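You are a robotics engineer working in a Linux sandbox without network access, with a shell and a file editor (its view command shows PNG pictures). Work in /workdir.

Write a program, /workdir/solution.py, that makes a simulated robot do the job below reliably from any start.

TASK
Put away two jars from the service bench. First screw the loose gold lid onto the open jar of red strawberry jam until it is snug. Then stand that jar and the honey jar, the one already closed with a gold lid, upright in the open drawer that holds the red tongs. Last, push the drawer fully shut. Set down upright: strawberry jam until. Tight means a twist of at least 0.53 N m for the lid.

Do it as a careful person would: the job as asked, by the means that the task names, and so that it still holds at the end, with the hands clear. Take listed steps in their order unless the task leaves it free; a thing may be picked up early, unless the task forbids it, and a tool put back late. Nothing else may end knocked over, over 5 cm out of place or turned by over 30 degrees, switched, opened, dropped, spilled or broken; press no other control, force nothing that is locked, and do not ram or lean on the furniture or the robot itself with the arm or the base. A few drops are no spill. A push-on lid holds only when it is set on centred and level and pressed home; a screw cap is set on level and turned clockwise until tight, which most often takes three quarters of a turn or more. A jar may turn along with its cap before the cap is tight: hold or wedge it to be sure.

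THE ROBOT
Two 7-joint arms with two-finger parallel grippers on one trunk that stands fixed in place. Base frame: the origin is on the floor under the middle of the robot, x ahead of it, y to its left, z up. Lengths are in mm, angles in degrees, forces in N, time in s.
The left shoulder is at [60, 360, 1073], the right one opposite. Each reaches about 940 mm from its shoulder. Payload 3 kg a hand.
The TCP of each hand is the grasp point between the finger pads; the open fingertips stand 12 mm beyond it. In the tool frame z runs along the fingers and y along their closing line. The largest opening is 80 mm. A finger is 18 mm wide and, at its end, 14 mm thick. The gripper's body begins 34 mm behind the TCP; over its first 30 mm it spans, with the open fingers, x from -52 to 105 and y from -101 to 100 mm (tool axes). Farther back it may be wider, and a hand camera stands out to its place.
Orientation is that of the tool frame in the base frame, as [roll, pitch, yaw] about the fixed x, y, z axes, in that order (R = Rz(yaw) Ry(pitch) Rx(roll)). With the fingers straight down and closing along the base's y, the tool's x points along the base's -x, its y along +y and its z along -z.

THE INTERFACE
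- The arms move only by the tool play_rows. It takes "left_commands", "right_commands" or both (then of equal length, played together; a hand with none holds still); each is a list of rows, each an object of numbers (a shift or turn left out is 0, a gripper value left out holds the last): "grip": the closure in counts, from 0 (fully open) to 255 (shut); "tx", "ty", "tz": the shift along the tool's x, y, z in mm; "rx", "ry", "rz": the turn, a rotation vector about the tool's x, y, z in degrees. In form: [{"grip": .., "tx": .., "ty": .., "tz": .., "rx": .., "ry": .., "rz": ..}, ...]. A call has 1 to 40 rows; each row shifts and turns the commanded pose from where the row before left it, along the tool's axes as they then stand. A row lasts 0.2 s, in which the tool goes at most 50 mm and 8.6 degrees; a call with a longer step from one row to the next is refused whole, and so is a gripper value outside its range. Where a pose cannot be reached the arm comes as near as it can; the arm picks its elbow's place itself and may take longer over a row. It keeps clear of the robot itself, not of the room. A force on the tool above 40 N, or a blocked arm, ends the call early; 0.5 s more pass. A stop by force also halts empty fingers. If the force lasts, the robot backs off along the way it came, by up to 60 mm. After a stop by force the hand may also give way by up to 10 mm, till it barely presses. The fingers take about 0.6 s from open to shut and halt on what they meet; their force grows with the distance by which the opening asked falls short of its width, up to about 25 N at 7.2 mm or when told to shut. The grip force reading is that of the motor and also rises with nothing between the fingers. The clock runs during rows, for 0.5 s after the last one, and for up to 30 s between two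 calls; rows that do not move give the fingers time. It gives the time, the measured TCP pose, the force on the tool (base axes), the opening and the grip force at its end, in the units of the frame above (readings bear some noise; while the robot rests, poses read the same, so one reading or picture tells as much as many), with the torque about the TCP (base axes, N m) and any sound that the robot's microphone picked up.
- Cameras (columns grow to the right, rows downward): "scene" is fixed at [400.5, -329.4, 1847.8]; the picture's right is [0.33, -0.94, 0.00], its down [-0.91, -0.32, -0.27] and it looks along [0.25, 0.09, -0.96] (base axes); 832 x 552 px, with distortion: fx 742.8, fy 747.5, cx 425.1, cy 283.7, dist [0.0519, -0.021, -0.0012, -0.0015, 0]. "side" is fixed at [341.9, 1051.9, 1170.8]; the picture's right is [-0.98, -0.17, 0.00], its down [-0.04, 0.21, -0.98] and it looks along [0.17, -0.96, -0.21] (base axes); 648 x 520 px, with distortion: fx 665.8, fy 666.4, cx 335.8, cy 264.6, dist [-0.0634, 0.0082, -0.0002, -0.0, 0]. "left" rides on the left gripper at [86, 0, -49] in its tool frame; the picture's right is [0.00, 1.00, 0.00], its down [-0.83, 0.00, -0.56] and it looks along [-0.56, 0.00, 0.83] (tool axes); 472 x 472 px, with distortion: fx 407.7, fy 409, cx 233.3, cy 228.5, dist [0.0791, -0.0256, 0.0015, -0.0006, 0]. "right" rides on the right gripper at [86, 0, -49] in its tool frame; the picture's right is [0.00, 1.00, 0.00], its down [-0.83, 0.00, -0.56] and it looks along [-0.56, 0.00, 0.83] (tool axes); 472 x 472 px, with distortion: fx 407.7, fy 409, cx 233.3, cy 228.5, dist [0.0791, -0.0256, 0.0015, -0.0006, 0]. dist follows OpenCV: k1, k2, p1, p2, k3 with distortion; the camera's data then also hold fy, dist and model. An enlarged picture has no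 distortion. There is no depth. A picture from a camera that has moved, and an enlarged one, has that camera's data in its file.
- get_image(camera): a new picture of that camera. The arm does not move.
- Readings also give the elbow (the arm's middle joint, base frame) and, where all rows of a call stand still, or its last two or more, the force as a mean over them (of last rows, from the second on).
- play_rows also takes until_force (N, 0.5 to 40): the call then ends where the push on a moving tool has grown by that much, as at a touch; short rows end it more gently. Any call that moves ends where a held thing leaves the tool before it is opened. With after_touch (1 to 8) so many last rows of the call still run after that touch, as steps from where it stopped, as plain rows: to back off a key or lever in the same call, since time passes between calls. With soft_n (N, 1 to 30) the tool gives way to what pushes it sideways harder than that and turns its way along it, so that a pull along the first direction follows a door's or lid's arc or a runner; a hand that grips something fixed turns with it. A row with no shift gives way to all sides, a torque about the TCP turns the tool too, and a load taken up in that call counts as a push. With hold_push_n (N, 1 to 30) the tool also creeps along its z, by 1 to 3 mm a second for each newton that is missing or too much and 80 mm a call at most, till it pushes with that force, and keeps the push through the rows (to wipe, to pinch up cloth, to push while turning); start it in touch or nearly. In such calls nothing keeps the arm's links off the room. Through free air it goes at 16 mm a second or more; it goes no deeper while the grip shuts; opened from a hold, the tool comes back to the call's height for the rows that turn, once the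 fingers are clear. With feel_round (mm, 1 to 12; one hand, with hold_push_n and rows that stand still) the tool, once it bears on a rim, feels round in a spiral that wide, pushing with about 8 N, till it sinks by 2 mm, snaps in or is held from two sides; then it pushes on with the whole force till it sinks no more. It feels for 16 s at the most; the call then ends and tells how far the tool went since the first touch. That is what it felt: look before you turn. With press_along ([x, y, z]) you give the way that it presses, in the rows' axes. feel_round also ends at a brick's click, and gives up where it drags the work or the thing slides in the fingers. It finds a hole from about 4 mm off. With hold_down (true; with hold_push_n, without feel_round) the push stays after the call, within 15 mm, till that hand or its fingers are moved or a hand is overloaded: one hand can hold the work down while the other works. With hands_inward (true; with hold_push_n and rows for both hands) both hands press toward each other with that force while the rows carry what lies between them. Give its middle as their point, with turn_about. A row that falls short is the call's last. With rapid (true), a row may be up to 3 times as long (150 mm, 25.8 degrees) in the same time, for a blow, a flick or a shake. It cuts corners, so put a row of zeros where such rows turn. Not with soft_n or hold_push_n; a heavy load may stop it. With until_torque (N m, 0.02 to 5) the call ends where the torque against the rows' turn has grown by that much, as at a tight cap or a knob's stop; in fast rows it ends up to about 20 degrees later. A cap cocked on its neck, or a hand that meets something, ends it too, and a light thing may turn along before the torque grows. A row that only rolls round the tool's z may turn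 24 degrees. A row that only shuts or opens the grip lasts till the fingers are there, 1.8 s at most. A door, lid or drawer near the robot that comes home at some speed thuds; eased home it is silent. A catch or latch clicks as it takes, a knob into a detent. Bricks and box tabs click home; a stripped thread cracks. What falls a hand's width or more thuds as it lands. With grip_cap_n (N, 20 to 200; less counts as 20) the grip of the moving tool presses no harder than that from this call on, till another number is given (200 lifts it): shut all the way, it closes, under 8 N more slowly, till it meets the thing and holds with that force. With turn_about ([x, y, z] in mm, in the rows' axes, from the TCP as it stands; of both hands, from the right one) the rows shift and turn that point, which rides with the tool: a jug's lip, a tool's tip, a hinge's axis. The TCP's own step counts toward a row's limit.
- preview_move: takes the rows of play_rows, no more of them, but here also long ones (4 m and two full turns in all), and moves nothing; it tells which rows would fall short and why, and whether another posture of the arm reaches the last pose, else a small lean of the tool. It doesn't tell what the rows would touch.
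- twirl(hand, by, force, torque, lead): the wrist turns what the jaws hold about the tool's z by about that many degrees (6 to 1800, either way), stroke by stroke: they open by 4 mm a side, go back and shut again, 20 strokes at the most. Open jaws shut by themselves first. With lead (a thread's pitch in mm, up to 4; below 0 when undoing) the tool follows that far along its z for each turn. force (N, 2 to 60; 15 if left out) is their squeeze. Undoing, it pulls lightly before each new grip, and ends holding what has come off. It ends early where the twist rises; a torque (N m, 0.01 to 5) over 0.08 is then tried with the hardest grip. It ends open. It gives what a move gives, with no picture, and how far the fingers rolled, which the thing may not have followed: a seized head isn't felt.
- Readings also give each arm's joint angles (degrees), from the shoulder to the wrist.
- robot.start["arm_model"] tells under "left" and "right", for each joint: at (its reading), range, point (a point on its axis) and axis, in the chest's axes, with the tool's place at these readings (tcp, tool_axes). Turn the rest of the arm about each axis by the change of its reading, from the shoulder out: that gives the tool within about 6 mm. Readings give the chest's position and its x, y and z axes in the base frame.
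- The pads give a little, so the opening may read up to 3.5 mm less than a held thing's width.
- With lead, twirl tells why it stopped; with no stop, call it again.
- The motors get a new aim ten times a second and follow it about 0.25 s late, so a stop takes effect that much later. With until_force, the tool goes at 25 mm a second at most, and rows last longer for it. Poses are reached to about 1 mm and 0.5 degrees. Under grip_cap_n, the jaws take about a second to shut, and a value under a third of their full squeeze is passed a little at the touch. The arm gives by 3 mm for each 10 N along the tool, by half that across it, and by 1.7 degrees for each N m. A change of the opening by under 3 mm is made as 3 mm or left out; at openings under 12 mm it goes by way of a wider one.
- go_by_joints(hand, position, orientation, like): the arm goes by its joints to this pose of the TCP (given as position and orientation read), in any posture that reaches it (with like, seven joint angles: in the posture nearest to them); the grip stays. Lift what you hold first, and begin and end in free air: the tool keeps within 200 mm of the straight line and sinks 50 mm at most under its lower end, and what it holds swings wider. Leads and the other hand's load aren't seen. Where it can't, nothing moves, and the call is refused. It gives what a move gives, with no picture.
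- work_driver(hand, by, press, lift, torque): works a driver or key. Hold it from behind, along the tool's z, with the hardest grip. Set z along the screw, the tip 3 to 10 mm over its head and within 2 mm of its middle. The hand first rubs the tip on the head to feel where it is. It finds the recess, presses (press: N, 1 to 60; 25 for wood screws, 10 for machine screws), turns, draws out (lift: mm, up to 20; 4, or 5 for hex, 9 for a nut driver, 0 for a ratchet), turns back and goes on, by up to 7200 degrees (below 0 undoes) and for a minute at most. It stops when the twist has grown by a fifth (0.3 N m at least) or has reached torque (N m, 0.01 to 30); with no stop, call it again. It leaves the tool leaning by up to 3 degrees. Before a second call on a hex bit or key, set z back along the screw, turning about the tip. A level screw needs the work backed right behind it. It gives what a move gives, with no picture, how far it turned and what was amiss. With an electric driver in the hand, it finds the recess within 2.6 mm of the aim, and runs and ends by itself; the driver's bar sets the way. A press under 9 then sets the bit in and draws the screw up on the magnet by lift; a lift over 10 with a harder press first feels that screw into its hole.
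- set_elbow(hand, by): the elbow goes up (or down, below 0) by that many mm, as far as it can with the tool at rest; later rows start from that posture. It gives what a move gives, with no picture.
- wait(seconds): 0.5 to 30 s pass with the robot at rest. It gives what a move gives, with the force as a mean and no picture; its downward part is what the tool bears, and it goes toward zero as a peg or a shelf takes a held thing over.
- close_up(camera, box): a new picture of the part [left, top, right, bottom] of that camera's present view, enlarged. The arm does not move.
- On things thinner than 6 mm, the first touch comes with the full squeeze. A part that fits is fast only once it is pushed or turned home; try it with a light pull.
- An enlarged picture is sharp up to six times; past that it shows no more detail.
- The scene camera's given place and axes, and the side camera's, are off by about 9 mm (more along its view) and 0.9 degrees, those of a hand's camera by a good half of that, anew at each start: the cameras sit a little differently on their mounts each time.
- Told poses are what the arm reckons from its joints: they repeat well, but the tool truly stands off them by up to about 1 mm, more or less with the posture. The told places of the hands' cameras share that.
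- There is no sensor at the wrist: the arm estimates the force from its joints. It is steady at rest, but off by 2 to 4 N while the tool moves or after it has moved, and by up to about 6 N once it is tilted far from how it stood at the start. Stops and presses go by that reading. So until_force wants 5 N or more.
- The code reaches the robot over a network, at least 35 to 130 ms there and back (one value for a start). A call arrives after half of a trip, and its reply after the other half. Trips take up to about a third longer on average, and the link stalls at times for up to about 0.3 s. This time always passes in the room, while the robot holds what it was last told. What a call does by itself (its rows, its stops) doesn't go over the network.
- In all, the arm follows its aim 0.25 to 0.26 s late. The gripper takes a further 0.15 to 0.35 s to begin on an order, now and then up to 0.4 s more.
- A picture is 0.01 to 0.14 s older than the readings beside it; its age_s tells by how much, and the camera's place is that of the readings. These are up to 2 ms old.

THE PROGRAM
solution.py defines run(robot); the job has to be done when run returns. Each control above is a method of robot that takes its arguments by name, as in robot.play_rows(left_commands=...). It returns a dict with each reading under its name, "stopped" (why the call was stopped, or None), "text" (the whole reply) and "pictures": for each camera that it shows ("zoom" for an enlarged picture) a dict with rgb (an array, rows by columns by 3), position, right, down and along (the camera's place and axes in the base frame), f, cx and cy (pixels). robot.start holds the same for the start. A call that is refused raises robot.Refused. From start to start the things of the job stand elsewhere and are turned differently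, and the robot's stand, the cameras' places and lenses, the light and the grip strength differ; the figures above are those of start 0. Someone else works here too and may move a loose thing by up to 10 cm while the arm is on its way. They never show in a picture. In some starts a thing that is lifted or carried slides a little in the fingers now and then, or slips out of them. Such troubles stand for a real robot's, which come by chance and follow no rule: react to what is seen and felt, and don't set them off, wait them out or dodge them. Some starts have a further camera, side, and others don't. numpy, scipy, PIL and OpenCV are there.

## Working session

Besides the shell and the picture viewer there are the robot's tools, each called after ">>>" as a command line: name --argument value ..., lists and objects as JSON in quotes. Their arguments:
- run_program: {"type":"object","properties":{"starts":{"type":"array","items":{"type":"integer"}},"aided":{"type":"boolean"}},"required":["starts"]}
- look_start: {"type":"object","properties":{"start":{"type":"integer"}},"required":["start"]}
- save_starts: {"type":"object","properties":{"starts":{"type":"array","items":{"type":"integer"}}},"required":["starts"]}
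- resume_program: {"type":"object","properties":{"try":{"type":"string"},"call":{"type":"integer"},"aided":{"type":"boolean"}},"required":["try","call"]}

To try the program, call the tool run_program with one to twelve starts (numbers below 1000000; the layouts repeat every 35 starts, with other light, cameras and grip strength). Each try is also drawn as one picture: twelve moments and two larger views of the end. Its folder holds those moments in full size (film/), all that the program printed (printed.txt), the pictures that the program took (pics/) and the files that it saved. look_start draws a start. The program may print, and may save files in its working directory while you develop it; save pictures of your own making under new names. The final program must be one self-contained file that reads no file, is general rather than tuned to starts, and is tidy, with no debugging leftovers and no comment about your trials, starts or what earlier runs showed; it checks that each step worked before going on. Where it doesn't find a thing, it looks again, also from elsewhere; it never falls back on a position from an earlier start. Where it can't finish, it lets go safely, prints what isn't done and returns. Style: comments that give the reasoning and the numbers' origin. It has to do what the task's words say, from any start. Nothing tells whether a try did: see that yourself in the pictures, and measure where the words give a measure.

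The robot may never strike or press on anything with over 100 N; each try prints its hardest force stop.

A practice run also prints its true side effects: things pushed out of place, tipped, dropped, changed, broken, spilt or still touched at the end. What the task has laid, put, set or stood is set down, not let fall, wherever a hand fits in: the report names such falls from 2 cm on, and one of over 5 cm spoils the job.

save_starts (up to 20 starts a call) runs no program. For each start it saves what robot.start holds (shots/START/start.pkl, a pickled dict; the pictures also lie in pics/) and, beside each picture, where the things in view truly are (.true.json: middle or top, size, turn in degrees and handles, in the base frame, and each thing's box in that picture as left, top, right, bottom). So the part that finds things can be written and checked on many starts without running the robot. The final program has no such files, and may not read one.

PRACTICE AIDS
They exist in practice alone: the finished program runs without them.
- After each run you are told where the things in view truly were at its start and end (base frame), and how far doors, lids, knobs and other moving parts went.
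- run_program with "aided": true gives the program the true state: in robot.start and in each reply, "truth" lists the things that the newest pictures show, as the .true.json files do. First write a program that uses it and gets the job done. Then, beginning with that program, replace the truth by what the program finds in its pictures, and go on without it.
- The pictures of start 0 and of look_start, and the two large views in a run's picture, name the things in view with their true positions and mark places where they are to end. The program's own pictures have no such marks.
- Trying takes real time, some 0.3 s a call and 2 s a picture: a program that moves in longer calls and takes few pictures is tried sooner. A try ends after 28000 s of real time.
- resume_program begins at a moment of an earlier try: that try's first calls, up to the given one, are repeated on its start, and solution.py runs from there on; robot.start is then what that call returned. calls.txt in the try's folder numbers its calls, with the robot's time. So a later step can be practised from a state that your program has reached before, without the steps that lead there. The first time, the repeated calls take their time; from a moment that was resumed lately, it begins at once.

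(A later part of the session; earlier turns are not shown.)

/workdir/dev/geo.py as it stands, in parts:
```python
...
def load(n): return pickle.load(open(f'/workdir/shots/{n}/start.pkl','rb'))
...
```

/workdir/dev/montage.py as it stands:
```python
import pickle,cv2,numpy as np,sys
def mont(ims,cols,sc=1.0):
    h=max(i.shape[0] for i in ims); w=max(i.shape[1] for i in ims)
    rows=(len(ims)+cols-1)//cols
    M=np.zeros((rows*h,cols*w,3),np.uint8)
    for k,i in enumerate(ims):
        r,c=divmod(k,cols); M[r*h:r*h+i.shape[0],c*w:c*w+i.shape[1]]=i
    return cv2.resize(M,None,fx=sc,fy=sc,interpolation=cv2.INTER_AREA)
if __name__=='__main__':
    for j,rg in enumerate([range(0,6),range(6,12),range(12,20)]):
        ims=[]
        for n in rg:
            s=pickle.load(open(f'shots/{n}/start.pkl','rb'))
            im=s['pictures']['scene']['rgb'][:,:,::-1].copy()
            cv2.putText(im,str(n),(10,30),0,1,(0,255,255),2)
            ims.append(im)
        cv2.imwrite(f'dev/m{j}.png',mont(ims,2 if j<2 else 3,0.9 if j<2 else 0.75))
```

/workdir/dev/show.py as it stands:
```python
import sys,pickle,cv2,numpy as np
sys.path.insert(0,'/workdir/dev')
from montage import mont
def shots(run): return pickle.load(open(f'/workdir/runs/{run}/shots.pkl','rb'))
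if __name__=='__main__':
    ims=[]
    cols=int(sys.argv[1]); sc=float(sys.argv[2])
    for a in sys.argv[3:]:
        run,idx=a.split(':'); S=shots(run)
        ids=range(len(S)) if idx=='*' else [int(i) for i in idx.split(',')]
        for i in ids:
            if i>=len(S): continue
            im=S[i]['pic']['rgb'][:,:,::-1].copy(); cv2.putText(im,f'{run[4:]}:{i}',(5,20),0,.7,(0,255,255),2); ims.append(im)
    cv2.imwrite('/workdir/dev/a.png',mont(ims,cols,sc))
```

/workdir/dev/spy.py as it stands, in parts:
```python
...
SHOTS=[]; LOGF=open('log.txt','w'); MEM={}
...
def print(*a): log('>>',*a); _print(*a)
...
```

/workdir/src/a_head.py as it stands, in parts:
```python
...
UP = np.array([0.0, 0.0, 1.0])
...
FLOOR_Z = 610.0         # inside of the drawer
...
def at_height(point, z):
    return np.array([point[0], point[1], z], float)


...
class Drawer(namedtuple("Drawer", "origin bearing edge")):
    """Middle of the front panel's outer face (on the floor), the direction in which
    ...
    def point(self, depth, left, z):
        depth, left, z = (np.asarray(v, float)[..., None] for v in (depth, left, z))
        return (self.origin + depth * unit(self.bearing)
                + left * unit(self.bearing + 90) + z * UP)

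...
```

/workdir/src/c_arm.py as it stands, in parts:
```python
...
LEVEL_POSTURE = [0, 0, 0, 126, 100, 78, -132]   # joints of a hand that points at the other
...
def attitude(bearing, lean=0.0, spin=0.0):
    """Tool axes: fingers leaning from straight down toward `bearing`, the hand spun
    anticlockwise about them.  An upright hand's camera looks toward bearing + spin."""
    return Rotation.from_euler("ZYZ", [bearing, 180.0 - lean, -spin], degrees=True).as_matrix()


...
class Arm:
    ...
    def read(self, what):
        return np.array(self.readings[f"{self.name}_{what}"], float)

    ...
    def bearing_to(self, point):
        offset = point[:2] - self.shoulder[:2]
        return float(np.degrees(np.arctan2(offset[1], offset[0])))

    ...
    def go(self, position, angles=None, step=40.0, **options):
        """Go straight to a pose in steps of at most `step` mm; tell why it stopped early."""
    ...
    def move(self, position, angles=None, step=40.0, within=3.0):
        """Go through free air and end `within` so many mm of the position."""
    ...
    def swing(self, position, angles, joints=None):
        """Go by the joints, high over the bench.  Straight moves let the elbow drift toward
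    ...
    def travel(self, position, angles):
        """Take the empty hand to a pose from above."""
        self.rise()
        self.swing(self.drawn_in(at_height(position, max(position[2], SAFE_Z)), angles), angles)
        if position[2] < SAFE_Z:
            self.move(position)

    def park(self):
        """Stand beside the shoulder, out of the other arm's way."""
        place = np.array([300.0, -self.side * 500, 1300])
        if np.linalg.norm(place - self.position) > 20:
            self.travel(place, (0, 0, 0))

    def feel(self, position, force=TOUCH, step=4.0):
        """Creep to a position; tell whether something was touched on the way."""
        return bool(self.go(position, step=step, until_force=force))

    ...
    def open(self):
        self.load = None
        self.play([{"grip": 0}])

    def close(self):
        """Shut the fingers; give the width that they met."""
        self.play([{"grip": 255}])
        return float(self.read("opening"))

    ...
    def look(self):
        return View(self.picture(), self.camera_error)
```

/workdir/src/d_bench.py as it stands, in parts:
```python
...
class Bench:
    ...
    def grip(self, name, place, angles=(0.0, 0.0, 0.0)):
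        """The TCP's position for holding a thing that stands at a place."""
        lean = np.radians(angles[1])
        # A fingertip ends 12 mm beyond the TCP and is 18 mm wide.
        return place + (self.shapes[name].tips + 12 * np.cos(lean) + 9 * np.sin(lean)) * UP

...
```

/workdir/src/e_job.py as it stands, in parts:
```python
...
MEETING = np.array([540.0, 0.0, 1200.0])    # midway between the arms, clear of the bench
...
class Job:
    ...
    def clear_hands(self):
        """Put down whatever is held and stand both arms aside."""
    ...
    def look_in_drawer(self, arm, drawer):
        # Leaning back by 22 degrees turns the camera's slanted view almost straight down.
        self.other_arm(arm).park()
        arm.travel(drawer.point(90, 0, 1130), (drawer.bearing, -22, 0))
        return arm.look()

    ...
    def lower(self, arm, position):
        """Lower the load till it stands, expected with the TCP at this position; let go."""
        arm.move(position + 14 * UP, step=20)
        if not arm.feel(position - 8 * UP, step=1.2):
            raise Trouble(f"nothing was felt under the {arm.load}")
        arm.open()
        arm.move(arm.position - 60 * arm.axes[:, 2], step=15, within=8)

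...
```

>>> run_program --starts '[27,32,33,0,10,30,14,7]' --aided true

```text
start 27: the program ran to its end; ended at 65 s after 39 calls; force stops 0; side effects: none; picture: runs/014_start27/film.png
truly, at the start (base frame, mm): strawberry jam jar middle [737.0, -128.0, 951.0], turned 147.0 degrees; second left service bench drawer inside top [751.0, -23.0, 610.0], turned -90.0 degrees; honey jar middle [642.0, 115.0, 948.0], turned 51.0 degrees; second left service bench drawer middle [679.0, -23.0, 626.0], slid to 240.0 (shut 0.0, open 655.0); lid middle [642.0, 115.0, 992.0], turned 51.0 degrees; lid middle [680.0, -232.0, 907.0], turned -90.0 degrees
truly, at the end (base frame, mm): strawberry jam jar middle [737.0, -128.0, 951.0], turned 147.0 degrees; second left service bench drawer inside top [751.0, -23.0, 610.0], turned -90.0 degrees; honey jar middle [629.0, 115.0, 948.0], turned 51.0 degrees; second left service bench drawer middle [679.0, -23.0, 626.0], slid to 240.0 (shut 0.0, open 655.0)
truly, parts that move: second left service bench drawer slides from 0 (shut) to 655 (open) mm: 240 at the start, 240 to 240 on the way, 240 at the end; toaster cancel button slides from 0 (shut) to 2 (open) mm: -0 at the start, -0 to -0 on the way, -0 at the end; toaster browning dial turns from 0 (shut) to 250 (open) degrees: 100 at the start, 100 to 100 on the way, 100 at the end; top left service bench drawer slides from 0 (shut) to 655 (open) mm: 0 at the start, 0 to 0 on the way, 0 at the end
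honey jar [241. 136.] 948.0 0 [70.0, 70.0, 96.0]
lid [241. 136.] 992.0 0 [60.0, 59.0, 14.0]
lid [ 292. -211.] 907.0 0 [61.0, 61.0, 14.0]
want 186 edge 198 from [254. 138.] to [ 86. 140.]

start 32: the program ran to its end; ended at 58 s after 37 calls; force stops 0; side effects: honey tipped; honey was dropped, not set down; honey jar was let fall 33 cm into its place; picture: runs/014_start32/film.png
truly, at the start (base frame, mm): strawberry jam jar middle [711.0, -241.0, 951.0], turned 45.0 degrees; second left service bench drawer inside top [801.0, 27.0, 610.0], turned -90.0 degrees; honey jar middle [700.0, 65.0, 948.0], turned 109.0 degrees; second left service bench drawer middle [729.0, 27.0, 626.0], slid to 240.0 (shut 0.0, open 655.0); lid middle [700.0, 65.0, 992.0], turned 109.0 degrees; lid middle [730.0, -66.0, 907.0], turned -90.0 degrees; toast rack middle [965.0, 164.0, 960.0], turned -90.0 degrees
truly, at the end (base frame, mm): strawberry jam jar middle [711.0, -241.0, 951.0], turned 45.0 degrees; second left service bench drawer inside top [801.0, 27.0, 610.0], turned -90.0 degrees; honey jar middle [542.0, 134.0, 645.0], turned 101.0 degrees; second left service bench drawer middle [728.0, 27.0, 626.0], slid to 240.5 (shut 0.0, open 655.0)
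truly, parts that move: second left service bench drawer slides from 0 (shut) to 655 (open) mm: 240 at the start, 240 to 240.5 on the way, 240.5 at the end; toaster browning dial turns from 0 (shut) to 250 (open) degrees: 100 at the start, 100 to 100 on the way, 100 at the end; toaster cancel button slides from 0 (shut) to 2 (open) mm: -0 at the start, -0 to -0 on the way, -0 at the end; top left service bench drawer slides from 0 (shut) to 655 (open) mm: 0 at the start, 0 to 0 on the way, 0 at the end
honey jar [101. 110.] 645.0 90 [70.0, 70.0, 96.0]
lid [290. -90.] 907.0 0 [61.0, 61.0, 14.0]
want 129 edge 196 from [260.  42.] to [ 86. 140.]

start 33: the program ran to its end; ended at 58 s after 38 calls; force stops 0; side effects: honey was dropped, not set down; honey jar was let fall 29 cm into its place; picture: runs/014_start33/film.png
truly, at the start (base frame, mm): strawberry jam jar middle [824.0, -284.0, 951.0], turned 147.0 degrees; second left service bench drawer inside top [801.0, 77.0, 610.0], turned -90.0 degrees; honey jar middle [743.0, 299.0, 948.0], turned -80.0 degrees; second left service bench drawer middle [729.0, 77.0, 626.0], slid to 240.0 (shut 0.0, open 655.0); lid middle [743.0, 299.0, 992.0], turned -80.0 degrees; lid middle [730.0, 43.0, 907.0], turned -90.0 degrees; toast rack middle [965.0, 273.0, 960.0], turned -90.0 degrees
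truly, at the end (base frame, mm): strawberry jam jar middle [824.0, -284.0, 951.0], turned 147.0 degrees; second left service bench drawer inside top [801.0, 77.0, 610.0], turned -90.0 degrees; honey jar middle [565.0, 234.0, 658.0], turned -81.0 degrees; second left service bench drawer middle [729.0, 77.0, 626.0], slid to 240.1 (shut 0.0, open 655.0)
truly, parts that move: second left service bench drawer slides from 0 (shut) to 655 (open) mm: 240 at the start, 240 to 240.1 on the way, 240.1 at the end; toaster cancel button slides from 0 (shut) to 2 (open) mm: -0 at the start, -0 to -0 on the way, -0 at the end; toaster browning dial turns from 0 (shut) to 250 (open) degrees: 100 at the start, 100 to 100 on the way, 100 at the end; top left service bench drawer slides from 0 (shut) to 655 (open) mm: 0 at the start, 0 to 0 on the way, 0 at the end
honey jar [130. 161.] 658.0 0 [70.0, 70.0, 96.0]
lid [295. -30.] 907.0 0 [61.0, 61.0, 14.0]
want 135 edge 201 from [307. 224.] to [ 86. 140.]

start 0: the program ran to its end; ended at 58 s after 36 calls; force stops 0; side effects: honey tipped; honey was dropped, not set down; honey/cap was dropped, not set down; picture: runs/014_start0/film.png
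truly, at the start (base frame, mm): strawberry jam jar middle [802.0, -372.0, 951.0], turned 33.0 degrees; honey jar middle [710.0, -122.0, 948.0], turned -142.0 degrees; second left service bench drawer middle [679.0, -223.0, 626.0], slid to 240.0 (shut 0.0, open 655.0); lid middle [710.0, -122.0, 992.0], turned -142.0 degrees; toast rack middle [915.0, -67.0, 960.0], turned -90.0 degrees
truly, at the end (base frame, mm): strawberry jam jar middle [802.0, -372.0, 951.0], turned 33.0 degrees; honey jar middle [476.0, -265.0, 654.0], turned 48.0 degrees; second left service bench drawer middle [678.0, -223.0, 626.0], slid to 240.7 (shut 0.0, open 655.0)
truly, parts that move: second left service bench drawer slides from 0 (shut) to 655 (open) mm: 240 at the start, 240 to 240.7 on the way, 240.7 at the end; toaster browning dial turns from 0 (shut) to 250 (open) degrees: 100 at the start, 100 to 100 on the way, 100 at the end; toaster cancel button slides from 0 (shut) to 2 (open) mm: -0 at the start, -0 to -0 on the way, -0 at the end; top left service bench drawer slides from 0 (shut) to 655 (open) mm: 0 at the start, 0 to 0 on the way, 0 at the end; toaster lever slides from 0 (shut) to 76 (open) mm: -0 at the start, -0 to -0 on the way, -0 at the end
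honey jar [ 89. -46.] 654.0 107 [70.0, 70.0, 96.0]
lid [293. -81.] 907.0 0 [61.0, 61.0, 14.0]
want 183 edge 197 from [326.  94.] to [ 86. -60.]

start 10: the program ran to its end; ended at 58 s after 37 calls; force stops 0; side effects: none; picture: runs/014_start10/film.png
truly, at the start (base frame, mm): strawberry jam jar middle [632.0, -292.0, 951.0], turned -113.0 degrees; second left service bench drawer inside top [751.0, 177.0, 610.0], turned -90.0 degrees; honey jar middle [678.0, 220.0, 948.0], turned 10.0 degrees; second left service bench drawer middle [679.0, 177.0, 626.0], slid to 240.0 (shut 0.0, open 655.0); lid middle [678.0, 220.0, 992.0], turned 10.0 degrees; lid middle [680.0, -78.0, 907.0], turned -90.0 degrees
truly, at the end (base frame, mm): strawberry jam jar middle [632.0, -292.0, 951.0], turned -113.0 degrees; second left service bench drawer inside top [751.0, 177.0, 610.0], turned -90.0 degrees; honey jar middle [611.0, 275.0, 948.0], turned 27.0 degrees; second left service bench drawer middle [679.0, 177.0, 626.0], slid to 240.0 (shut 0.0, open 655.0)
truly, parts that move: second left service bench drawer slides from 0 (shut) to 655 (open) mm: 240 at the start, 240 to 240 on the way, 240 at the end; toaster browning dial turns from 0 (shut) to 250 (open) degrees: 100 at the start, 100 to 100 on the way, 100 at the end; toaster cancel button slides from 0 (shut) to 2 (open) mm: -0 at the start, -0 to -0 on the way, -0 at the end; top left service bench drawer slides from 0 (shut) to 655 (open) mm: 0 at the start, 0 to 0 on the way, 0 at the end
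honey jar [222.  98.] 948.0 0 [70.0, 70.0, 96.0]
lid [222.  98.] 992.0 0 [60.0, 59.0, 14.0]
lid [ 291. -255.] 907.0 0 [61.0, 61.0, 14.0]
want 189 edge 198 from [289.  43.] to [ 86. 140.]

start 30: the program ran to its end; ended at 61 s after 38 calls; force stops 0; side effects: honey tipped; honey was dropped, not set down; picture: runs/014_start30/film.png
truly, at the start (base frame, mm): strawberry jam jar middle [816.0, 10.0, 951.0], turned 72.0 degrees; honey jar middle [519.0, 526.0, 948.0], turned 40.0 degrees; second left service bench drawer middle [567.0, 322.0, 626.0], slid to 240.0 (shut 0.0, open 655.0); lid middle [519.0, 526.0, 992.0], turned 40.0 degrees; toast rack middle [643.0, 581.0, 960.0], turned -45.0 degrees; lid middle [639.0, 252.0, 907.0], turned -45.0 degrees; toaster cancel button middle [725.0, 654.0, 938.0], slid to -0.0 (shut 0.0, open 2.0); toaster browning dial middle [765.0, 609.0, 938.0], turned to 100.0 degrees (shut 0.0, open 250.0)
truly, at the end (base frame, mm): strawberry jam jar middle [816.0, 10.0, 951.0], turned 72.0 degrees; honey jar middle [388.0, 210.0, 645.0], turned 8.0 degrees; second left service bench drawer middle [567.0, 323.0, 626.0], slid to 239.7 (shut 0.0, open 655.0)
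truly, parts that move: second left service bench drawer slides from 0 (shut) to 655 (open) mm: 240 at the start, 239.7 to 240 on the way, 239.7 at the end; toaster cancel button slides from 0 (shut) to 2 (open) mm: -0 at the start, -0 to -0 on the way, -0 at the end; toaster browning dial turns from 0 (shut) to 250 (open) degrees: 100 at the start, 100 to 100 on the way, 100 at the end; toaster lever slides from 0 (shut) to 76 (open) mm: -0 at the start, -0 to -0 on the way, -0 at the end; top left service bench drawer slides from 0 (shut) to 655 (open) mm: 0 at the start, 0 to 0 on the way, 0 at the end
honey jar [87. 47.] 645.0 90 [70.0, 70.0, 96.0]
lid [ 293. -102.] 907.0 0 [61.0, 61.0, 14.0]
want 130 edge 200 from [403. 176.] to [ 86. 140.]

start 14: the program ran to its end; ended at 56 s after 37 calls; force stops 0; side effects: honey tipped; honey was dropped, not set down; honey/cap was dropped, not set down; picture: runs/014_start14/film.png
truly, at the start (base frame, mm): strawberry jam jar middle [907.0, -345.0, 951.0], turned -62.0 degrees; honey jar middle [791.0, 324.0, 948.0], turned 62.0 degrees; second left service bench drawer middle [779.0, 177.0, 626.0], slid to 240.0 (shut 0.0, open 655.0); lid middle [791.0, 324.0, 992.0], turned 62.0 degrees; lid middle [780.0, -100.0, 907.0], turned -90.0 degrees
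truly, at the end (base frame, mm): strawberry jam jar middle [907.0, -345.0, 951.0], turned -62.0 degrees; honey jar middle [745.0, 323.0, 645.0], turned -79.0 degrees; second left service bench drawer middle [776.0, 177.0, 626.0], slid to 242.7 (shut 0.0, open 655.0)
truly, parts that move: second left service bench drawer slides from 0 (shut) to 655 (open) mm: 240 at the start, 240 to 242.7 on the way, 242.7 at the end; toaster browning dial turns from 0 (shut) to 250 (open) degrees: 100 at the start, 100 to 100 on the way, 100 at the end; top left service bench drawer slides from 0 (shut) to 655 (open) mm: 0 at the start, 0 to 0 on the way, 0 at the end; toaster lever slides from 0 (shut) to 76 (open) mm: -0 at the start, -0 to -0 on the way, -0 at the end
honey jar [258. 143.] 645.0 90 [70.0, 70.0, 96.0]
lid [ 292. -280.] 907.0 0 [61.0, 61.0, 14.0]
want 149 edge 199 from [304. 144.] to [ 86. 140.]

start 7: the program ran to its end; ended at 56 s after 36 calls; force stops 0; side effects: none; picture: runs/014_start7/film.png
truly, at the start (base frame, mm): strawberry jam jar middle [735.0, -204.0, 951.0], turned 174.0 degrees; second left service bench drawer inside top [651.0, 77.0, 610.0], turned -90.0 degrees; honey jar middle [541.0, 31.0, 948.0], turned -152.0 degrees; second left service bench drawer middle [579.0, 77.0, 626.0], slid to 240.0 (shut 0.0, open 655.0); toast rack middle [758.0, 170.0, 960.0], turned -90.0 degrees; lid middle [541.0, 31.0, 992.0], turned -152.0 degrees; lid middle [523.0, -60.0, 907.0], turned -90.0 degrees; toaster cancel button middle [925.0, 200.0, 938.0], slid to -0.0 (shut 0.0, open 2.0); toaster browning dial middle [922.0, 140.0, 938.0], turned to 100.0 degrees (shut 0.0, open 250.0)
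truly, at the end (base frame, mm): strawberry jam jar middle [735.0, -204.0, 951.0], turned 174.0 degrees; second left service bench drawer inside top [651.0, 77.0, 610.0], turned -90.0 degrees; honey jar middle [494.0, 82.0, 948.0], turned -153.0 degrees; second left service bench drawer middle [579.0, 77.0, 626.0], slid to 240.0 (shut 0.0, open 655.0)
truly, parts that move: second left service bench drawer slides from 0 (shut) to 655 (open) mm: 240 at the start, 240 to 240 on the way, 240 at the end; toaster cancel button slides from 0 (shut) to 2 (open) mm: -0 at the start, -0 to -0 on the way, -0 at the end; toaster browning dial turns from 0 (shut) to 250 (open) degrees: 100 at the start, 100 to 100 on the way, 100 at the end; top left service bench drawer slides from 0 (shut) to 655 (open) mm: 0 at the start, 0 to 0 on the way, 0 at the end
honey jar [204.  -0.] 948.0 0 [70.0, 70.0, 96.0]
lid [204.  -0.] 992.0 0 [60.0, 59.0, 14.0]
lid [ 233. -142.] 907.0 0 [61.0, 61.0, 14.0]
want 175 edge 202 from [250. -50.] to [ 86. 140.]
```

```bash
cd /workdir; python3 dev/show.py 3 0.9 014_start32:8 014_start33:8 014_start0:8 014_start30:8 014_start14:8 014_start7:8; python3 - <<'E'
import pickle
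for r in (32,33,0,30,14,7):
    S=pickle.load(open(f'/workdir/runs/014_start{r}/shots.pkl','rb')); print(r,len(S),S[-1]['tag'])
E
```

```text
32 9 picture<look<look_in_drawer
33 9 picture<look<look_in_drawer
0 9 picture<look<look_in_drawer
30 9 picture<look<look_in_drawer
14 9 picture<look<look_in_drawer
7 9 picture<look<look_in_drawer
```

View /workdir/dev/a.png

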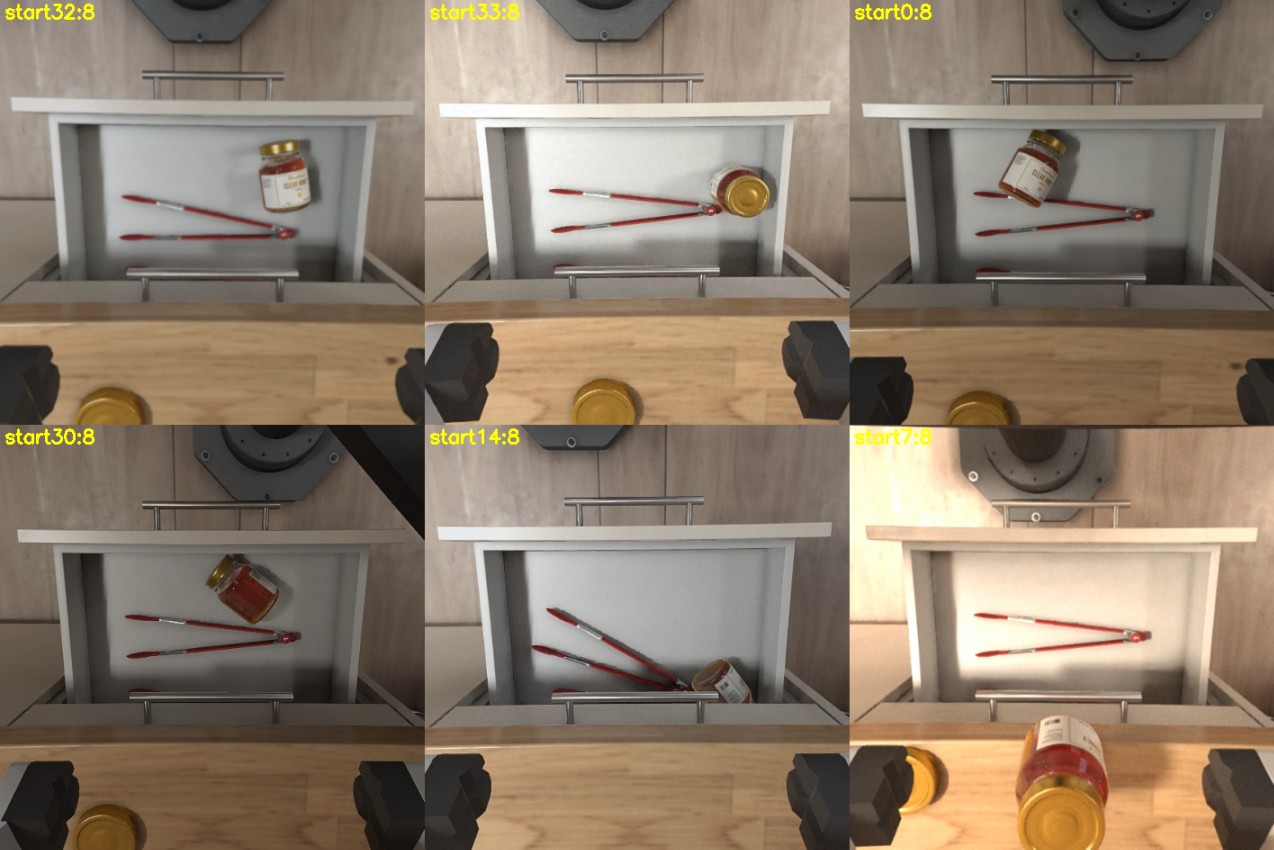

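```bash
cd /workdir; cat > dev/t1.py <<'E'
def run(robot):
    print(sorted(k for k in robot.start))
    robot.wait(seconds=1)
E
cp dev/t1.py solution.py; grep -n "" runs/014_start33/calls.txt | tail -12
```

```text
27:27 39.3 s play_rows
28:28 41.0 s play_rows
29:29 42.8 s play_rows
30:30 45.2 s play_rows
31:31 46.0 s play_rows
32:32 49.5 s wait
33:33 51.5 s play_rows
34:34 53.3 s go_by_joints
35:35 54.3 s play_rows
36:36 54.4 s get_image
37:37 55.4 s play_rows
38:38 57.9 s go_by_joints
```

>>> resume_program --try "012_start62" --call 86 --aided true

```text
start 62: the program ran to its end; ended at 165 s after 1 calls; force stops 0; side effects: honey tipped; honey was dropped, not set down; honey/cap was dropped, not set down; picture: runs/015_start62/film.png
truly, at the start (base frame, mm): strawberry jam jar middle [737.0, -128.0, 951.0], turned 147.0 degrees; second left service bench drawer inside top [751.0, -23.0, 610.0], turned -90.0 degrees; honey jar middle [642.0, 115.0, 948.0], turned 51.0 degrees; second left service bench drawer middle [679.0, -23.0, 626.0], slid to 240.0 (shut 0.0, open 655.0); lid middle [642.0, 115.0, 992.0], turned 51.0 degrees; lid middle [680.0, -232.0, 907.0], turned -90.0 degrees
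truly, at the end (base frame, mm): strawberry jam jar middle [470.0, -89.0, 661.0], turned -167.0 degrees; second left service bench drawer inside top [748.0, -23.0, 610.0], turned -90.0 degrees; honey jar middle [493.0, 141.0, 645.0], turned 82.0 degrees; second left service bench drawer middle [676.0, -23.0, 626.0], slid to 242.7 (shut 0.0, open 655.0)
truly, parts that move: second left service bench drawer slides from 0 (shut) to 655 (open) mm: 240 at the start, 240 to 242.7 on the way, 242.7 at the end; sandwich press switch turns from -7 (shut) to 7 (open) degrees: -7 at the start, -7 to -7 on the way, -7 at the end; top left service bench drawer slides from 0 (shut) to 655 (open) mm: 0 at the start, 0 to 0 on the way, 0 at the end; sandwich press lid turns from 0 (shut) to 100 (open) degrees: -0 at the start, -0 to -0 on the way, -0 at the end; toaster browning dial turns from 0 (shut) to 250 (open) degrees: 100 at the start, 100 to 100 on the way, 100 at the end; toaster cancel button slides from 0 (shut) to 2 (open) mm: -0 at the start, -0 to -0 on the way, -0 at the end; toaster lever slides from 0 (shut) to 76 (open) mm: -0 at the start, -0 to -0 on the way, -0 at the end
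['arm_model', 'chest axes', 'chest position', 'left_elbow', 'left_grip_force', 'left_joint angles', 'left_opening', 'left_orientation', 'left_position', 'left_wrist_force', 'left_wrist_torque', 'pictures', 'right_elbow', 'right_grip_force', 'right_joint angles', 'right_opening', 'right_orientation', 'right_position', 'right_wrist_force', 'right_wrist_torque', 'stopped', 'text', 'time_s', 'truth']
```

```bash
cd /workdir; cat > dev/t2.py <<'E'
def run(robot):
    job=Job(robot); d=Drawer(*pickle.load(open('/workdir/runs/014_start33/drawer.pkl','rb'))) if 0 else Drawer(np.array([438.,77.,0]),0.,201.)
    arm=job.arms[1]; place=np.array([565.,234.,610.]); ang=(0,20,-180)
    f=attitude(*ang)[:,2]; grip=job.bench.grip('honey jar',place,ang)
    arm.travel(grip-60*f+[-60,0,300],ang)
    arm.move(grip-60*f+[-25,0,0],step=20); arm.move(grip-50*f,step=10)
    print(arm.feel(grip), arm.close()); arm.load='honey jar'
    arm.move(arm.position+[-10,0,20],step=5); arm.move(arm.position+[-30,0,0],step=5)
    job.lower(arm,grip+[-40,0,0]); arm.move(arm.position+[-30,0,0]); arm.look(); job.clear_hands()
E
cat src/a_head.py src/b_vision.py src/c_arm.py src/d_bench.py src/e_job.py dev/t2.py dev/spy.py > solution.py; python3 -m py_compile solution.py; rm -rf __pycache__
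```

```text
(no output)
```

>>> resume_program --try "014_start33" --call 38 --aided true

```text
start 33: the program crashed; ended at 87 s after 14 calls; force stops 0; side effects: honey was dropped, not set down; honey jar was let fall 29 cm into its place; picture: runs/016_start33/film.png
truly, at the start (base frame, mm): strawberry jam jar middle [824.0, -284.0, 951.0], turned 147.0 degrees; second left service bench drawer inside top [801.0, 77.0, 610.0], turned -90.0 degrees; honey jar middle [743.0, 299.0, 948.0], turned -80.0 degrees; second left service bench drawer middle [729.0, 77.0, 626.0], slid to 240.0 (shut 0.0, open 655.0); lid middle [743.0, 299.0, 992.0], turned -80.0 degrees; lid middle [730.0, 43.0, 907.0], turned -90.0 degrees; toast rack middle [965.0, 273.0, 960.0], turned -90.0 degrees
truly, at the end (base frame, mm): strawberry jam jar middle [824.0, -284.0, 951.0], turned 147.0 degrees; second left service bench drawer inside top [801.0, 77.0, 610.0], turned -90.0 degrees; honey jar middle [526.0, 235.0, 658.0], turned -80.0 degrees; second left service bench drawer middle [729.0, 77.0, 626.0], slid to 240.1 (shut 0.0, open 655.0); lid middle [526.0, 235.0, 702.0], turned -80.0 degrees; tongs middle [615.0, 71.0, 625.0], turned -90.0 degrees; tongs middle [745.0, 71.0, 625.0], turned -90.0 degrees; lid middle [730.0, 43.0, 907.0], turned -90.0 degrees
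truly, parts that move: second left service bench drawer slides from 0 (shut) to 655 (open) mm: 240 at the start, 240 to 240.1 on the way, 240.1 at the end; toaster cancel button slides from 0 (shut) to 2 (open) mm: -0 at the start, -0 to -0 on the way, -0 at the end; toaster browning dial turns from 0 (shut) to 250 (open) degrees: 100 at the start, 100 to 100 on the way, 100 at the end; top left service bench drawer slides from 0 (shut) to 655 (open) mm: 0 at the start, 0 to 0 on the way, 0 at the end
False 58.1
Traceback (most recent call last):
  File "solution.py", line 1208, in run
    try: _run(Spy(robot))
         ~~~~^^^^^^^^^^^^
  File "solution.py", line 1160, in run
    job.lower(arm,grip+[-40,0,0]); arm.move(arm.position+[-30,0,0]); arm.look(); job.clear_hands()
                                                                     ~~~~~~~~^^
  File "solution.py", line 585, in look
    return View(self.picture(), self.camera_error)
  File "solution.py", line 107, in __init__
    self.place = picture["position"] + error[:3] @ axes
                                       ~~~~~^^^^
TypeError: 'NoneType' object is not subscriptable
```

```bash
cd /workdir; cat > dev/t3.py <<'E'
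def run(robot):
    job=Job(robot); d=Drawer(np.array([386.,-23.,0]),0.,201.)
    for a in job.arms: a.camera_error=np.zeros(4)
    arm=job.arms[1]
    job.look_in_drawer(arm,d)
    for t in SHOTS[-1]['truth']:
        if t['name'][:3] in('hon','lid'): print(t)
    arm.move(d.point(70,150,960),(0,-10,0)); arm.look()
    for t in SHOTS[-1]['truth']:
        if t['name'][:3] in('hon','lid'): print(t)
    arm.park()
E
cat src/a_head.py src/b_vision.py src/c_arm.py src/d_bench.py src/e_job.py dev/t3.py dev/spy.py > solution.py; python3 -m py_compile solution.py; rm -rf __pycache__
```

```text
(no output)
```

>>> resume_program --try "012_start62" --call 86 --aided true

```text
start 62: the program ran to its end; ended at 174 s after 7 calls; force stops 0; side effects: honey tipped; honey was dropped, not set down; honey/cap was dropped, not set down; picture: runs/017_start62/film.png
truly, at the start (base frame, mm): strawberry jam jar middle [737.0, -128.0, 951.0], turned 147.0 degrees; second left service bench drawer inside top [751.0, -23.0, 610.0], turned -90.0 degrees; honey jar middle [642.0, 115.0, 948.0], turned 51.0 degrees; second left service bench drawer middle [679.0, -23.0, 626.0], slid to 240.0 (shut 0.0, open 655.0); lid middle [642.0, 115.0, 992.0], turned 51.0 degrees; lid middle [680.0, -232.0, 907.0], turned -90.0 degrees
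truly, at the end (base frame, mm): strawberry jam jar middle [470.0, -89.0, 661.0], turned -167.0 degrees; second left service bench drawer inside top [748.0, -23.0, 610.0], turned -90.0 degrees; honey jar middle [493.0, 141.0, 645.0], turned 82.0 degrees; second left service bench drawer middle [676.0, -23.0, 626.0], slid to 242.7 (shut 0.0, open 655.0)
truly, parts that move: second left service bench drawer slides from 0 (shut) to 655 (open) mm: 240 at the start, 240 to 242.7 on the way, 242.7 at the end
{'name': 'honey jar', 'centre': [493.0, 141.0, 645.0], 'size': [70.0, 70.0, 96.0], 'yaw': 82.0, 'tilt': 90, 'foot_top_z': [608.0, 682.0]}
{'name': 'lid', 'centre': [470.0, -89.0, 710.0], 'size': [61.0, 61.0, 14.0], 'yaw': 180.0, 'tilt': 0, 'foot_top_z': [703.0, 717.0]}
{'name': 'honey jar', 'centre': [493.0, 141.0, 645.0], 'size': [70.0, 70.0, 96.0], 'yaw': 82.0, 'tilt': 90, 'foot_top_z': [608.0, 682.0]}
{'name': 'lid', 'centre': [449.0, 148.0, 645.0], 'size': [60.0, 59.0, 14.0], 'yaw': 82.0, 'tilt': 90, 'foot_top_z': [614.0, 676.0]}
{'name': 'lid', 'centre': [470.0, -89.0, 710.0], 'size': [61.0, 61.0, 14.0], 'yaw': 180.0, 'tilt': 0, 'foot_top_z': [703.0, 717.0]}
```

```bash
cd /workdir; cat > dev/t4.py <<'E'
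def run(robot):
    job=Job(robot); d=Drawer(np.array([386.,-23.,0]),0.,201.)
    for a in job.arms: a.camera_error=np.zeros(4)
    arm=job.arms[1]; oth=job.arms[0]
    c=np.array([493.,141,645]); head=np.degrees(np.arctan2(-7,44)); L=10
    ang=(head,L,-180); f=attitude(*ang)[:,2]
    grip=c+[0,0,8]
    arm.travel(d.point(60,grip[1]+23,800),ang)
    arm.move(grip-70*f-[15,0,0],step=15); arm.move(grip-50*f,step=10)
    print(arm.feel(grip), arm.close()); arm.load='honey jar'
    arm.move(grip-50*f,step=10); arm.move(d.point(70,grip[1]+23,760),step=15); arm.move(d.point(60,grip[1]+23,1200))
    arm.look()
    inward=np.array([0.,arm.side,0]); 
    jar=MEETING-55*UP
    arm.swing(jar-8*inward,(arm.side*90,90-L,0),LEVEL_POSTURE)
    ang2=(oth.bearing_to(MEETING),0,oth.side*45+90)
    oth.travel(MEETING+80*UP,ang2); oth.look()
    T=[t for t in SHOTS[-1]['truth'] if t['name'][:3] in('hon','lid')]; print(T)
    lid=[t for t in T if t['name']=='lid' and t['centre'][2]>1000][0]
    g=np.array(lid['centre'])+4*UP
    oth.move(g+40*UP); print(oth.feel(g),oth.close()); oth.load='honey jar'
    arm.open(); arm.move(arm.position-140*inward,step=20); arm.park()
    place=d.point(84,70,FLOOR_Z); b=oth.bearing_to(place)
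    oth.move(at_height(place,1200),(b,0,-b)); job.lower(oth,job.bench.grip('honey jar',place)); oth.move(oth.position+30*UP); oth.look(); oth.park()
E
cat src/a_head.py src/b_vision.py src/c_arm.py src/d_bench.py src/e_job.py dev/t4.py dev/spy.py > solution.py; python3 -m py_compile solution.py; rm -rf __pycache__
```

```text
(no output)
```

>>> resume_program --try "012_start62" --call 86 --aided true

```text
start 62: the program crashed; ended at 178 s after 7 calls; force stops 0; side effects: honey tipped; honey was dropped, not set down; honey/cap was dropped, not set down; picture: runs/018_start62/film.png
truly, at the start (base frame, mm): strawberry jam jar middle [737.0, -128.0, 951.0], turned 147.0 degrees; second left service bench drawer inside top [751.0, -23.0, 610.0], turned -90.0 degrees; honey jar middle [642.0, 115.0, 948.0], turned 51.0 degrees; second left service bench drawer middle [679.0, -23.0, 626.0], slid to 240.0 (shut 0.0, open 655.0); lid middle [642.0, 115.0, 992.0], turned 51.0 degrees; lid middle [680.0, -232.0, 907.0], turned -90.0 degrees
truly, at the end (base frame, mm): strawberry jam jar middle [471.0, -89.0, 661.0], turned -167.0 degrees; second left service bench drawer inside top [749.0, -23.0, 610.0], turned -90.0 degrees; honey jar middle [494.0, 141.0, 645.0], turned 82.0 degrees; second left service bench drawer middle [677.0, -23.0, 626.0], slid to 242.1 (shut 0.0, open 655.0); lid middle [450.0, 148.0, 645.0], turned 82.0 degrees; tongs middle [569.0, -29.0, 625.0], turned -92.0 degrees; lid middle [471.0, -89.0, 710.0], turned 180.0 degrees; tongs middle [694.0, -29.0, 625.0], turned -90.0 degrees
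truly, parts that move: second left service bench drawer slides from 0 (shut) to 655 (open) mm: 240 at the start, 240 to 242.7 on the way, 242.1 at the end
True 0.0
Traceback (most recent call last):
  File "solution.py", line 1223, in run
    try: _run(Spy(robot))
         ~~~~^^^^^^^^^^^^
  File "solution.py", line 1162, in run
    arm.move(grip-50*f,step=10); arm.move(d.point(70,grip[1]+23,760),step=15); arm.move(d.point(60,grip[1]+23,1200))
    ~~~~~~~~^^^^^^^^^^^^^^^^^^^
  File "solution.py", line 507, in move
    stopped = self.go(position, angles, step)
  File "solution.py", line 499, in go
    self.check_load(stopped)
    ~~~~~~~~~~~~~~~^^^^^^^^^
  File "solution.py", line 579, in check_load
    raise Trouble(f"the {name} slipped out of the {self.name} hand")
<run_path>.Trouble: the honey jar slipped out of the left hand
```

```bash
cd /workdir; cut -c1-260 runs/018_start62/log.txt; ls runs/018_start62/film
```

```text
   167.2 l swing<travel [445.9, 140.6, 1200.4] [-179.9, -9.9, -9.2] F [1.4, -1.1, 1.0] Tz 0.0 op 80.1 0.1 q [53, -28, -17, 128, -13, 70, -148]  str[470, -89, 661]y-167t0 hon[493, 141, 645]y82t90
   170.3 l move<travel [446.3, 141.1, 799.9] [179.8, -10.2, -9.0] F [0.5, -0.5, 1.1] Tz 0.21 op 80.1 0.0 q [44, 17, -13, 152, 1, 1, -157]  lid[470, -89, 710]y180t0
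   172.5 l move [466.8, 142.1, 722.7] [179.9, -10.1, -9.1] F [1.6, -2.8, 0.4] Tz 0.17 op 80.1 0.0 q [36, 33, -6, 144, 0, -7, -157]  
   174.1 l move [483.6, 142.8, 701.4] [-180.0, -9.9, -9.1] F [0.9, -1.5, 1.3] Tz 0.02 op 80.1 0.0 q [34, 38, -6, 140, -1, -7, -157]  
   175.5 l feel [485.3, 142.6, 698.1] [-180.0, -10.0, -9.1] F [0.6, 0.4, 2.1] Tz -0.11 op 80.1 0.1 q [34, 38, -6, 139, -1, -7, -157] STOP  the force on the tool changed by as much as was asked; the commanded pose now lies on the row's line, as far  str[471, -8
   177.1 l close [485.3, 142.7, 698.1] [-180.0, -10.0, -9.1] F [0.4, 0.2, 2.1] Tz -0.12 op 0.0 20.3 q [34, 38, -6, 139, -1, -7, -157]  
>> True 0.0
   177.8 l move [483.8, 142.6, 702.2] [-180.0, -10.0, -9.1] F [1.4, 1.7, 1.6] Tz -0.2 op 0.0 20.1 q [34, 37, -6, 140, -1, -7, -157]  
00_161s.png
01_161s.png
02_161s.png
03_170s.png
04_170s.png
05_170s.png
06_170s.png
07_170s.png
08_170s.png
09_178s.png
10_178s.png
11_178s.png
```

View /workdir/runs/018_start62/film.png

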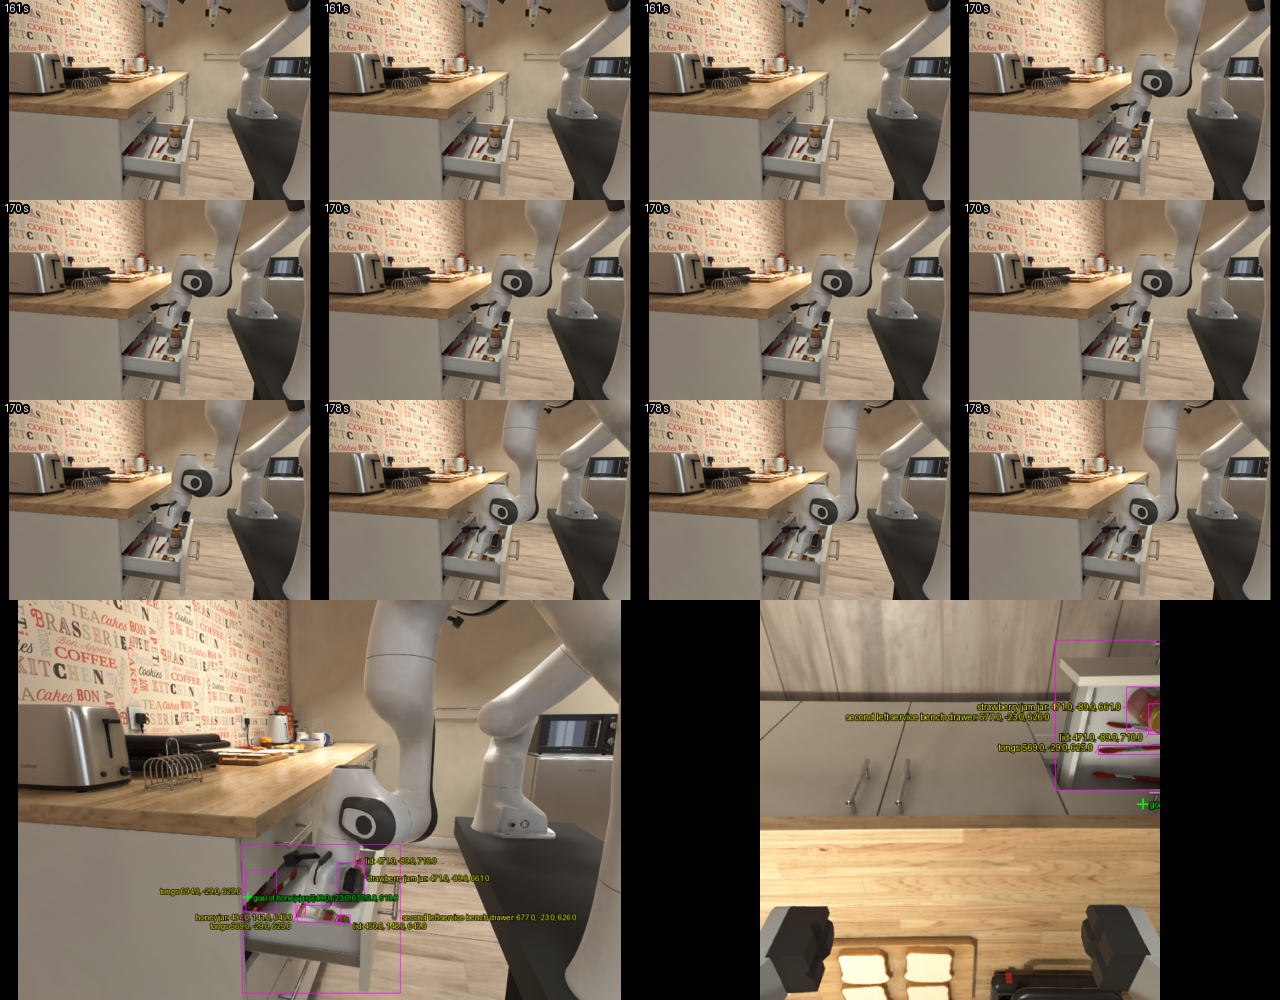

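```bash
cd /workdir; python3 - <<'E'
s=open('dev/t4.py').read()
s=s.replace("""    arm.move(grip-70*f-[15,0,0],step=15); arm.move(grip-50*f,step=10)
""","""    arm.close(); arm.move(grip-70*f-[15,0,0],step=15); arm.move(c+[0,6,60],step=10)
    print(arm.feel(c+[0,6,35],step=2)); arm.go(arm.position+[-10,-66,-1],step=3); arm.move(arm.position+[-10,0,40]); arm.open(); arm.readings.update(robot.wait(seconds=4))
    arm.move(d.point(60,130,800)); arm.look()
    T=[t for t in SHOTS[-1]['truth'] if t['name'][:3] in('hon','lid')]; print(T)
    c=np.array([t for t in T if t['name']=='honey jar'][0]['centre']); l=np.array([t for t in T if t['name']=='lid' and t['centre'][2]<680][0]['centre'])
    head=np.degrees(np.arctan2((c-l)[1],(c-l)[0])); ang=(head,L,-180); f=attitude(*ang)[:,2]; grip=c+[0,0,8]
    arm.move(grip-70*f-[15,0,0],ang,step=15); arm.move(grip-50*f,step=10)
""")
open('dev/t4.py','w').write(s)
E
cat src/a_head.py src/b_vision.py src/c_arm.py src/d_bench.py src/e_job.py dev/t4.py dev/spy.py > solution.py; python3 -m py_compile solution.py; rm -rf __pycache__
```

```text
(no output)
```

>>> resume_program --try "012_start62" --call 86 --aided true

```text
start 62: the program crashed; ended at 199 s after 17 calls; force stops 0; side effects: honey tipped; honey was dropped, not set down; honey/cap was dropped, not set down; picture: runs/019_start62/film.png
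truly, at the start (base frame, mm): strawberry jam jar middle [737.0, -128.0, 951.0], turned 147.0 degrees; second left service bench drawer inside top [751.0, -23.0, 610.0], turned -90.0 degrees; honey jar middle [642.0, 115.0, 948.0], turned 51.0 degrees; second left service bench drawer middle [679.0, -23.0, 626.0], slid to 240.0 (shut 0.0, open 655.0); lid middle [642.0, 115.0, 992.0], turned 51.0 degrees; lid middle [680.0, -232.0, 907.0], turned -90.0 degrees
truly, at the end (base frame, mm): strawberry jam jar middle [470.0, -89.0, 661.0], turned -167.0 degrees; second left service bench drawer inside top [748.0, -23.0, 610.0], turned -90.0 degrees; honey jar middle [493.0, 136.0, 645.0], turned 82.0 degrees; second left service bench drawer middle [676.0, -23.0, 626.0], slid to 242.7 (shut 0.0, open 655.0); lid middle [449.0, 142.0, 645.0], turned 82.0 degrees; tongs middle [568.0, -29.0, 625.0], turned -92.0 degrees; lid middle [470.0, -89.0, 710.0], turned 180.0 degrees; tongs middle [693.0, -29.0, 625.0], turned -90.0 degrees
truly, parts that move: second left service bench drawer slides from 0 (shut) to 655 (open) mm: 240 at the start, 240 to 242.7 on the way, 242.7 at the end
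True
[{'name': 'honey jar', 'centre': [492.0, 134.0, 644.0], 'size': [70.0, 70.0, 96.0], 'yaw': 82.0, 'tilt': 91, 'foot_top_z': [601.0, 687.0]}, {'name': 'lid', 'centre': [448.0, 140.0, 643.0], 'size': [60.0, 59.0, 14.0], 'yaw': 82.0, 'tilt': 91, 'foot_top_z': [607.0, 680.0]}, {'name': 'lid', 'centre': [470.0, -89.0, 710.0], 'size': [61.0, 61.0, 14.0], 'yaw': 180.0, 'tilt': 0, 'foot_top_z': [703.0, 717.0]}]
True 0.0
Traceback (most recent call last):
  File "solution.py", line 1229, in run
    try: _run(Spy(robot))
         ~~~~^^^^^^^^^^^^
  File "solution.py", line 1168, in run
    arm.move(grip-50*f,step=10); arm.move(d.point(70,grip[1]+23,760),step=15); arm.move(d.point(60,grip[1]+23,1200))
    ~~~~~~~~^^^^^^^^^^^^^^^^^^^
  File "solution.py", line 507, in move
    stopped = self.go(position, angles, step)
  File "solution.py", line 499, in go
    self.check_load(stopped)
    ~~~~~~~~~~~~~~~^^^^^^^^^
  File "solution.py", line 579, in check_load
    raise Trouble(f"the {name} slipped out of the {self.name} hand")
<run_path>.Trouble: the honey jar slipped out of the left hand
```

```bash
cd /workdir; cut -c1-230 runs/019_start62/log.txt | head -9; python3 - <<'E'
s=open('dev/t4.py').read()
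s=s.replace("""arm.go(arm.position+[-10,-66,-1],step=3);""","""arm.go(arm.position+[-2,-22,0],step=2,hold_push_n=8); arm.move(arm.position+[0,0,25]); arm.move(np.array([493.,168,700])); print(arm.feel(np.array([493.,168,662]),step=2),arm.position); arm.go(np.array([490.,135,662]),step=1.5); arm.readings.update(robot.wait(seconds=2));""")
open('dev/t4.py','w').write(s)
E
cat src/a_head.py src/b_vision.py src/c_arm.py src/d_bench.py src/e_job.py dev/t4.py dev/spy.py > solution.py; python3 -m py_compile solution.py; rm -rf __pycache__
```

```text
   167.2 l swing<travel [445.9, 140.6, 1200.4] [-179.9, -9.9, -9.2] F [1.4, -1.1, 1.0] Tz 0.0 op 80.1 0.1 q [53, -28, -17, 128, -13, 70, -148]  str[470, -89, 661]y-167t0 hon[493, 141, 645]y82t90
   170.3 l move<travel [446.3, 141.1, 799.9] [179.8, -10.2, -9.0] F [0.5, -0.3, 1.0] Tz 0.19 op 80.1 0.0 q [44, 17, -13, 152, 1, 1, -157]  lid[470, -89, 710]y180t0
   171.9 l close [446.8, 140.7, 799.9] [179.8, -10.2, -9.0] F [1.0, -1.5, 1.5] Tz 0.2 op 0.0 20.4 q [44, 17, -13, 152, 1, 1, -157]  
   174.1 l move [466.3, 143.2, 722.4] [180.0, -10.0, -9.0] F [1.7, -1.4, 1.7] Tz 0.04 op 0.0 20.5 q [36, 33, -6, 144, 0, -7, -157]  
   175.8 l move [492.8, 147.0, 704.4] [180.0, -10.0, -9.0] F [-0.7, -0.6, 0.9] Tz 0.07 op 0.0 20.4 q [33, 37, -5, 139, -2, -6, -158]  
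   178.5 l feel [492.5, 145.7, 693.1] [179.9, -10.0, -9.0] F [0.3, 0.4, 2.5] Tz 0.02 op 0.0 20.3 q [33, 39, -5, 138, -2, -7, -157] STOP  the force on the tool changed by as much as was asked; the commanded pose now lies on the row
>> True
   184.1 l  [482.5, 80.6, 691.5] [180.0, -10.0, -9.0] F [-0.1, -0.1, -0.2] Tz 0.15 op 0.0 20.1 q [42, 41, -7, 133, 0, -3, -151]  hon[492, 134, 644]y82t91
   185.0 l move [472.8, 80.4, 732.4] [180.0, -10.0, -9.0] F [0.8, -0.1, -0.4] Tz -0.08 op 0.0 20.1 q [44, 33, -8, 138, -1, 0, -150]  
```

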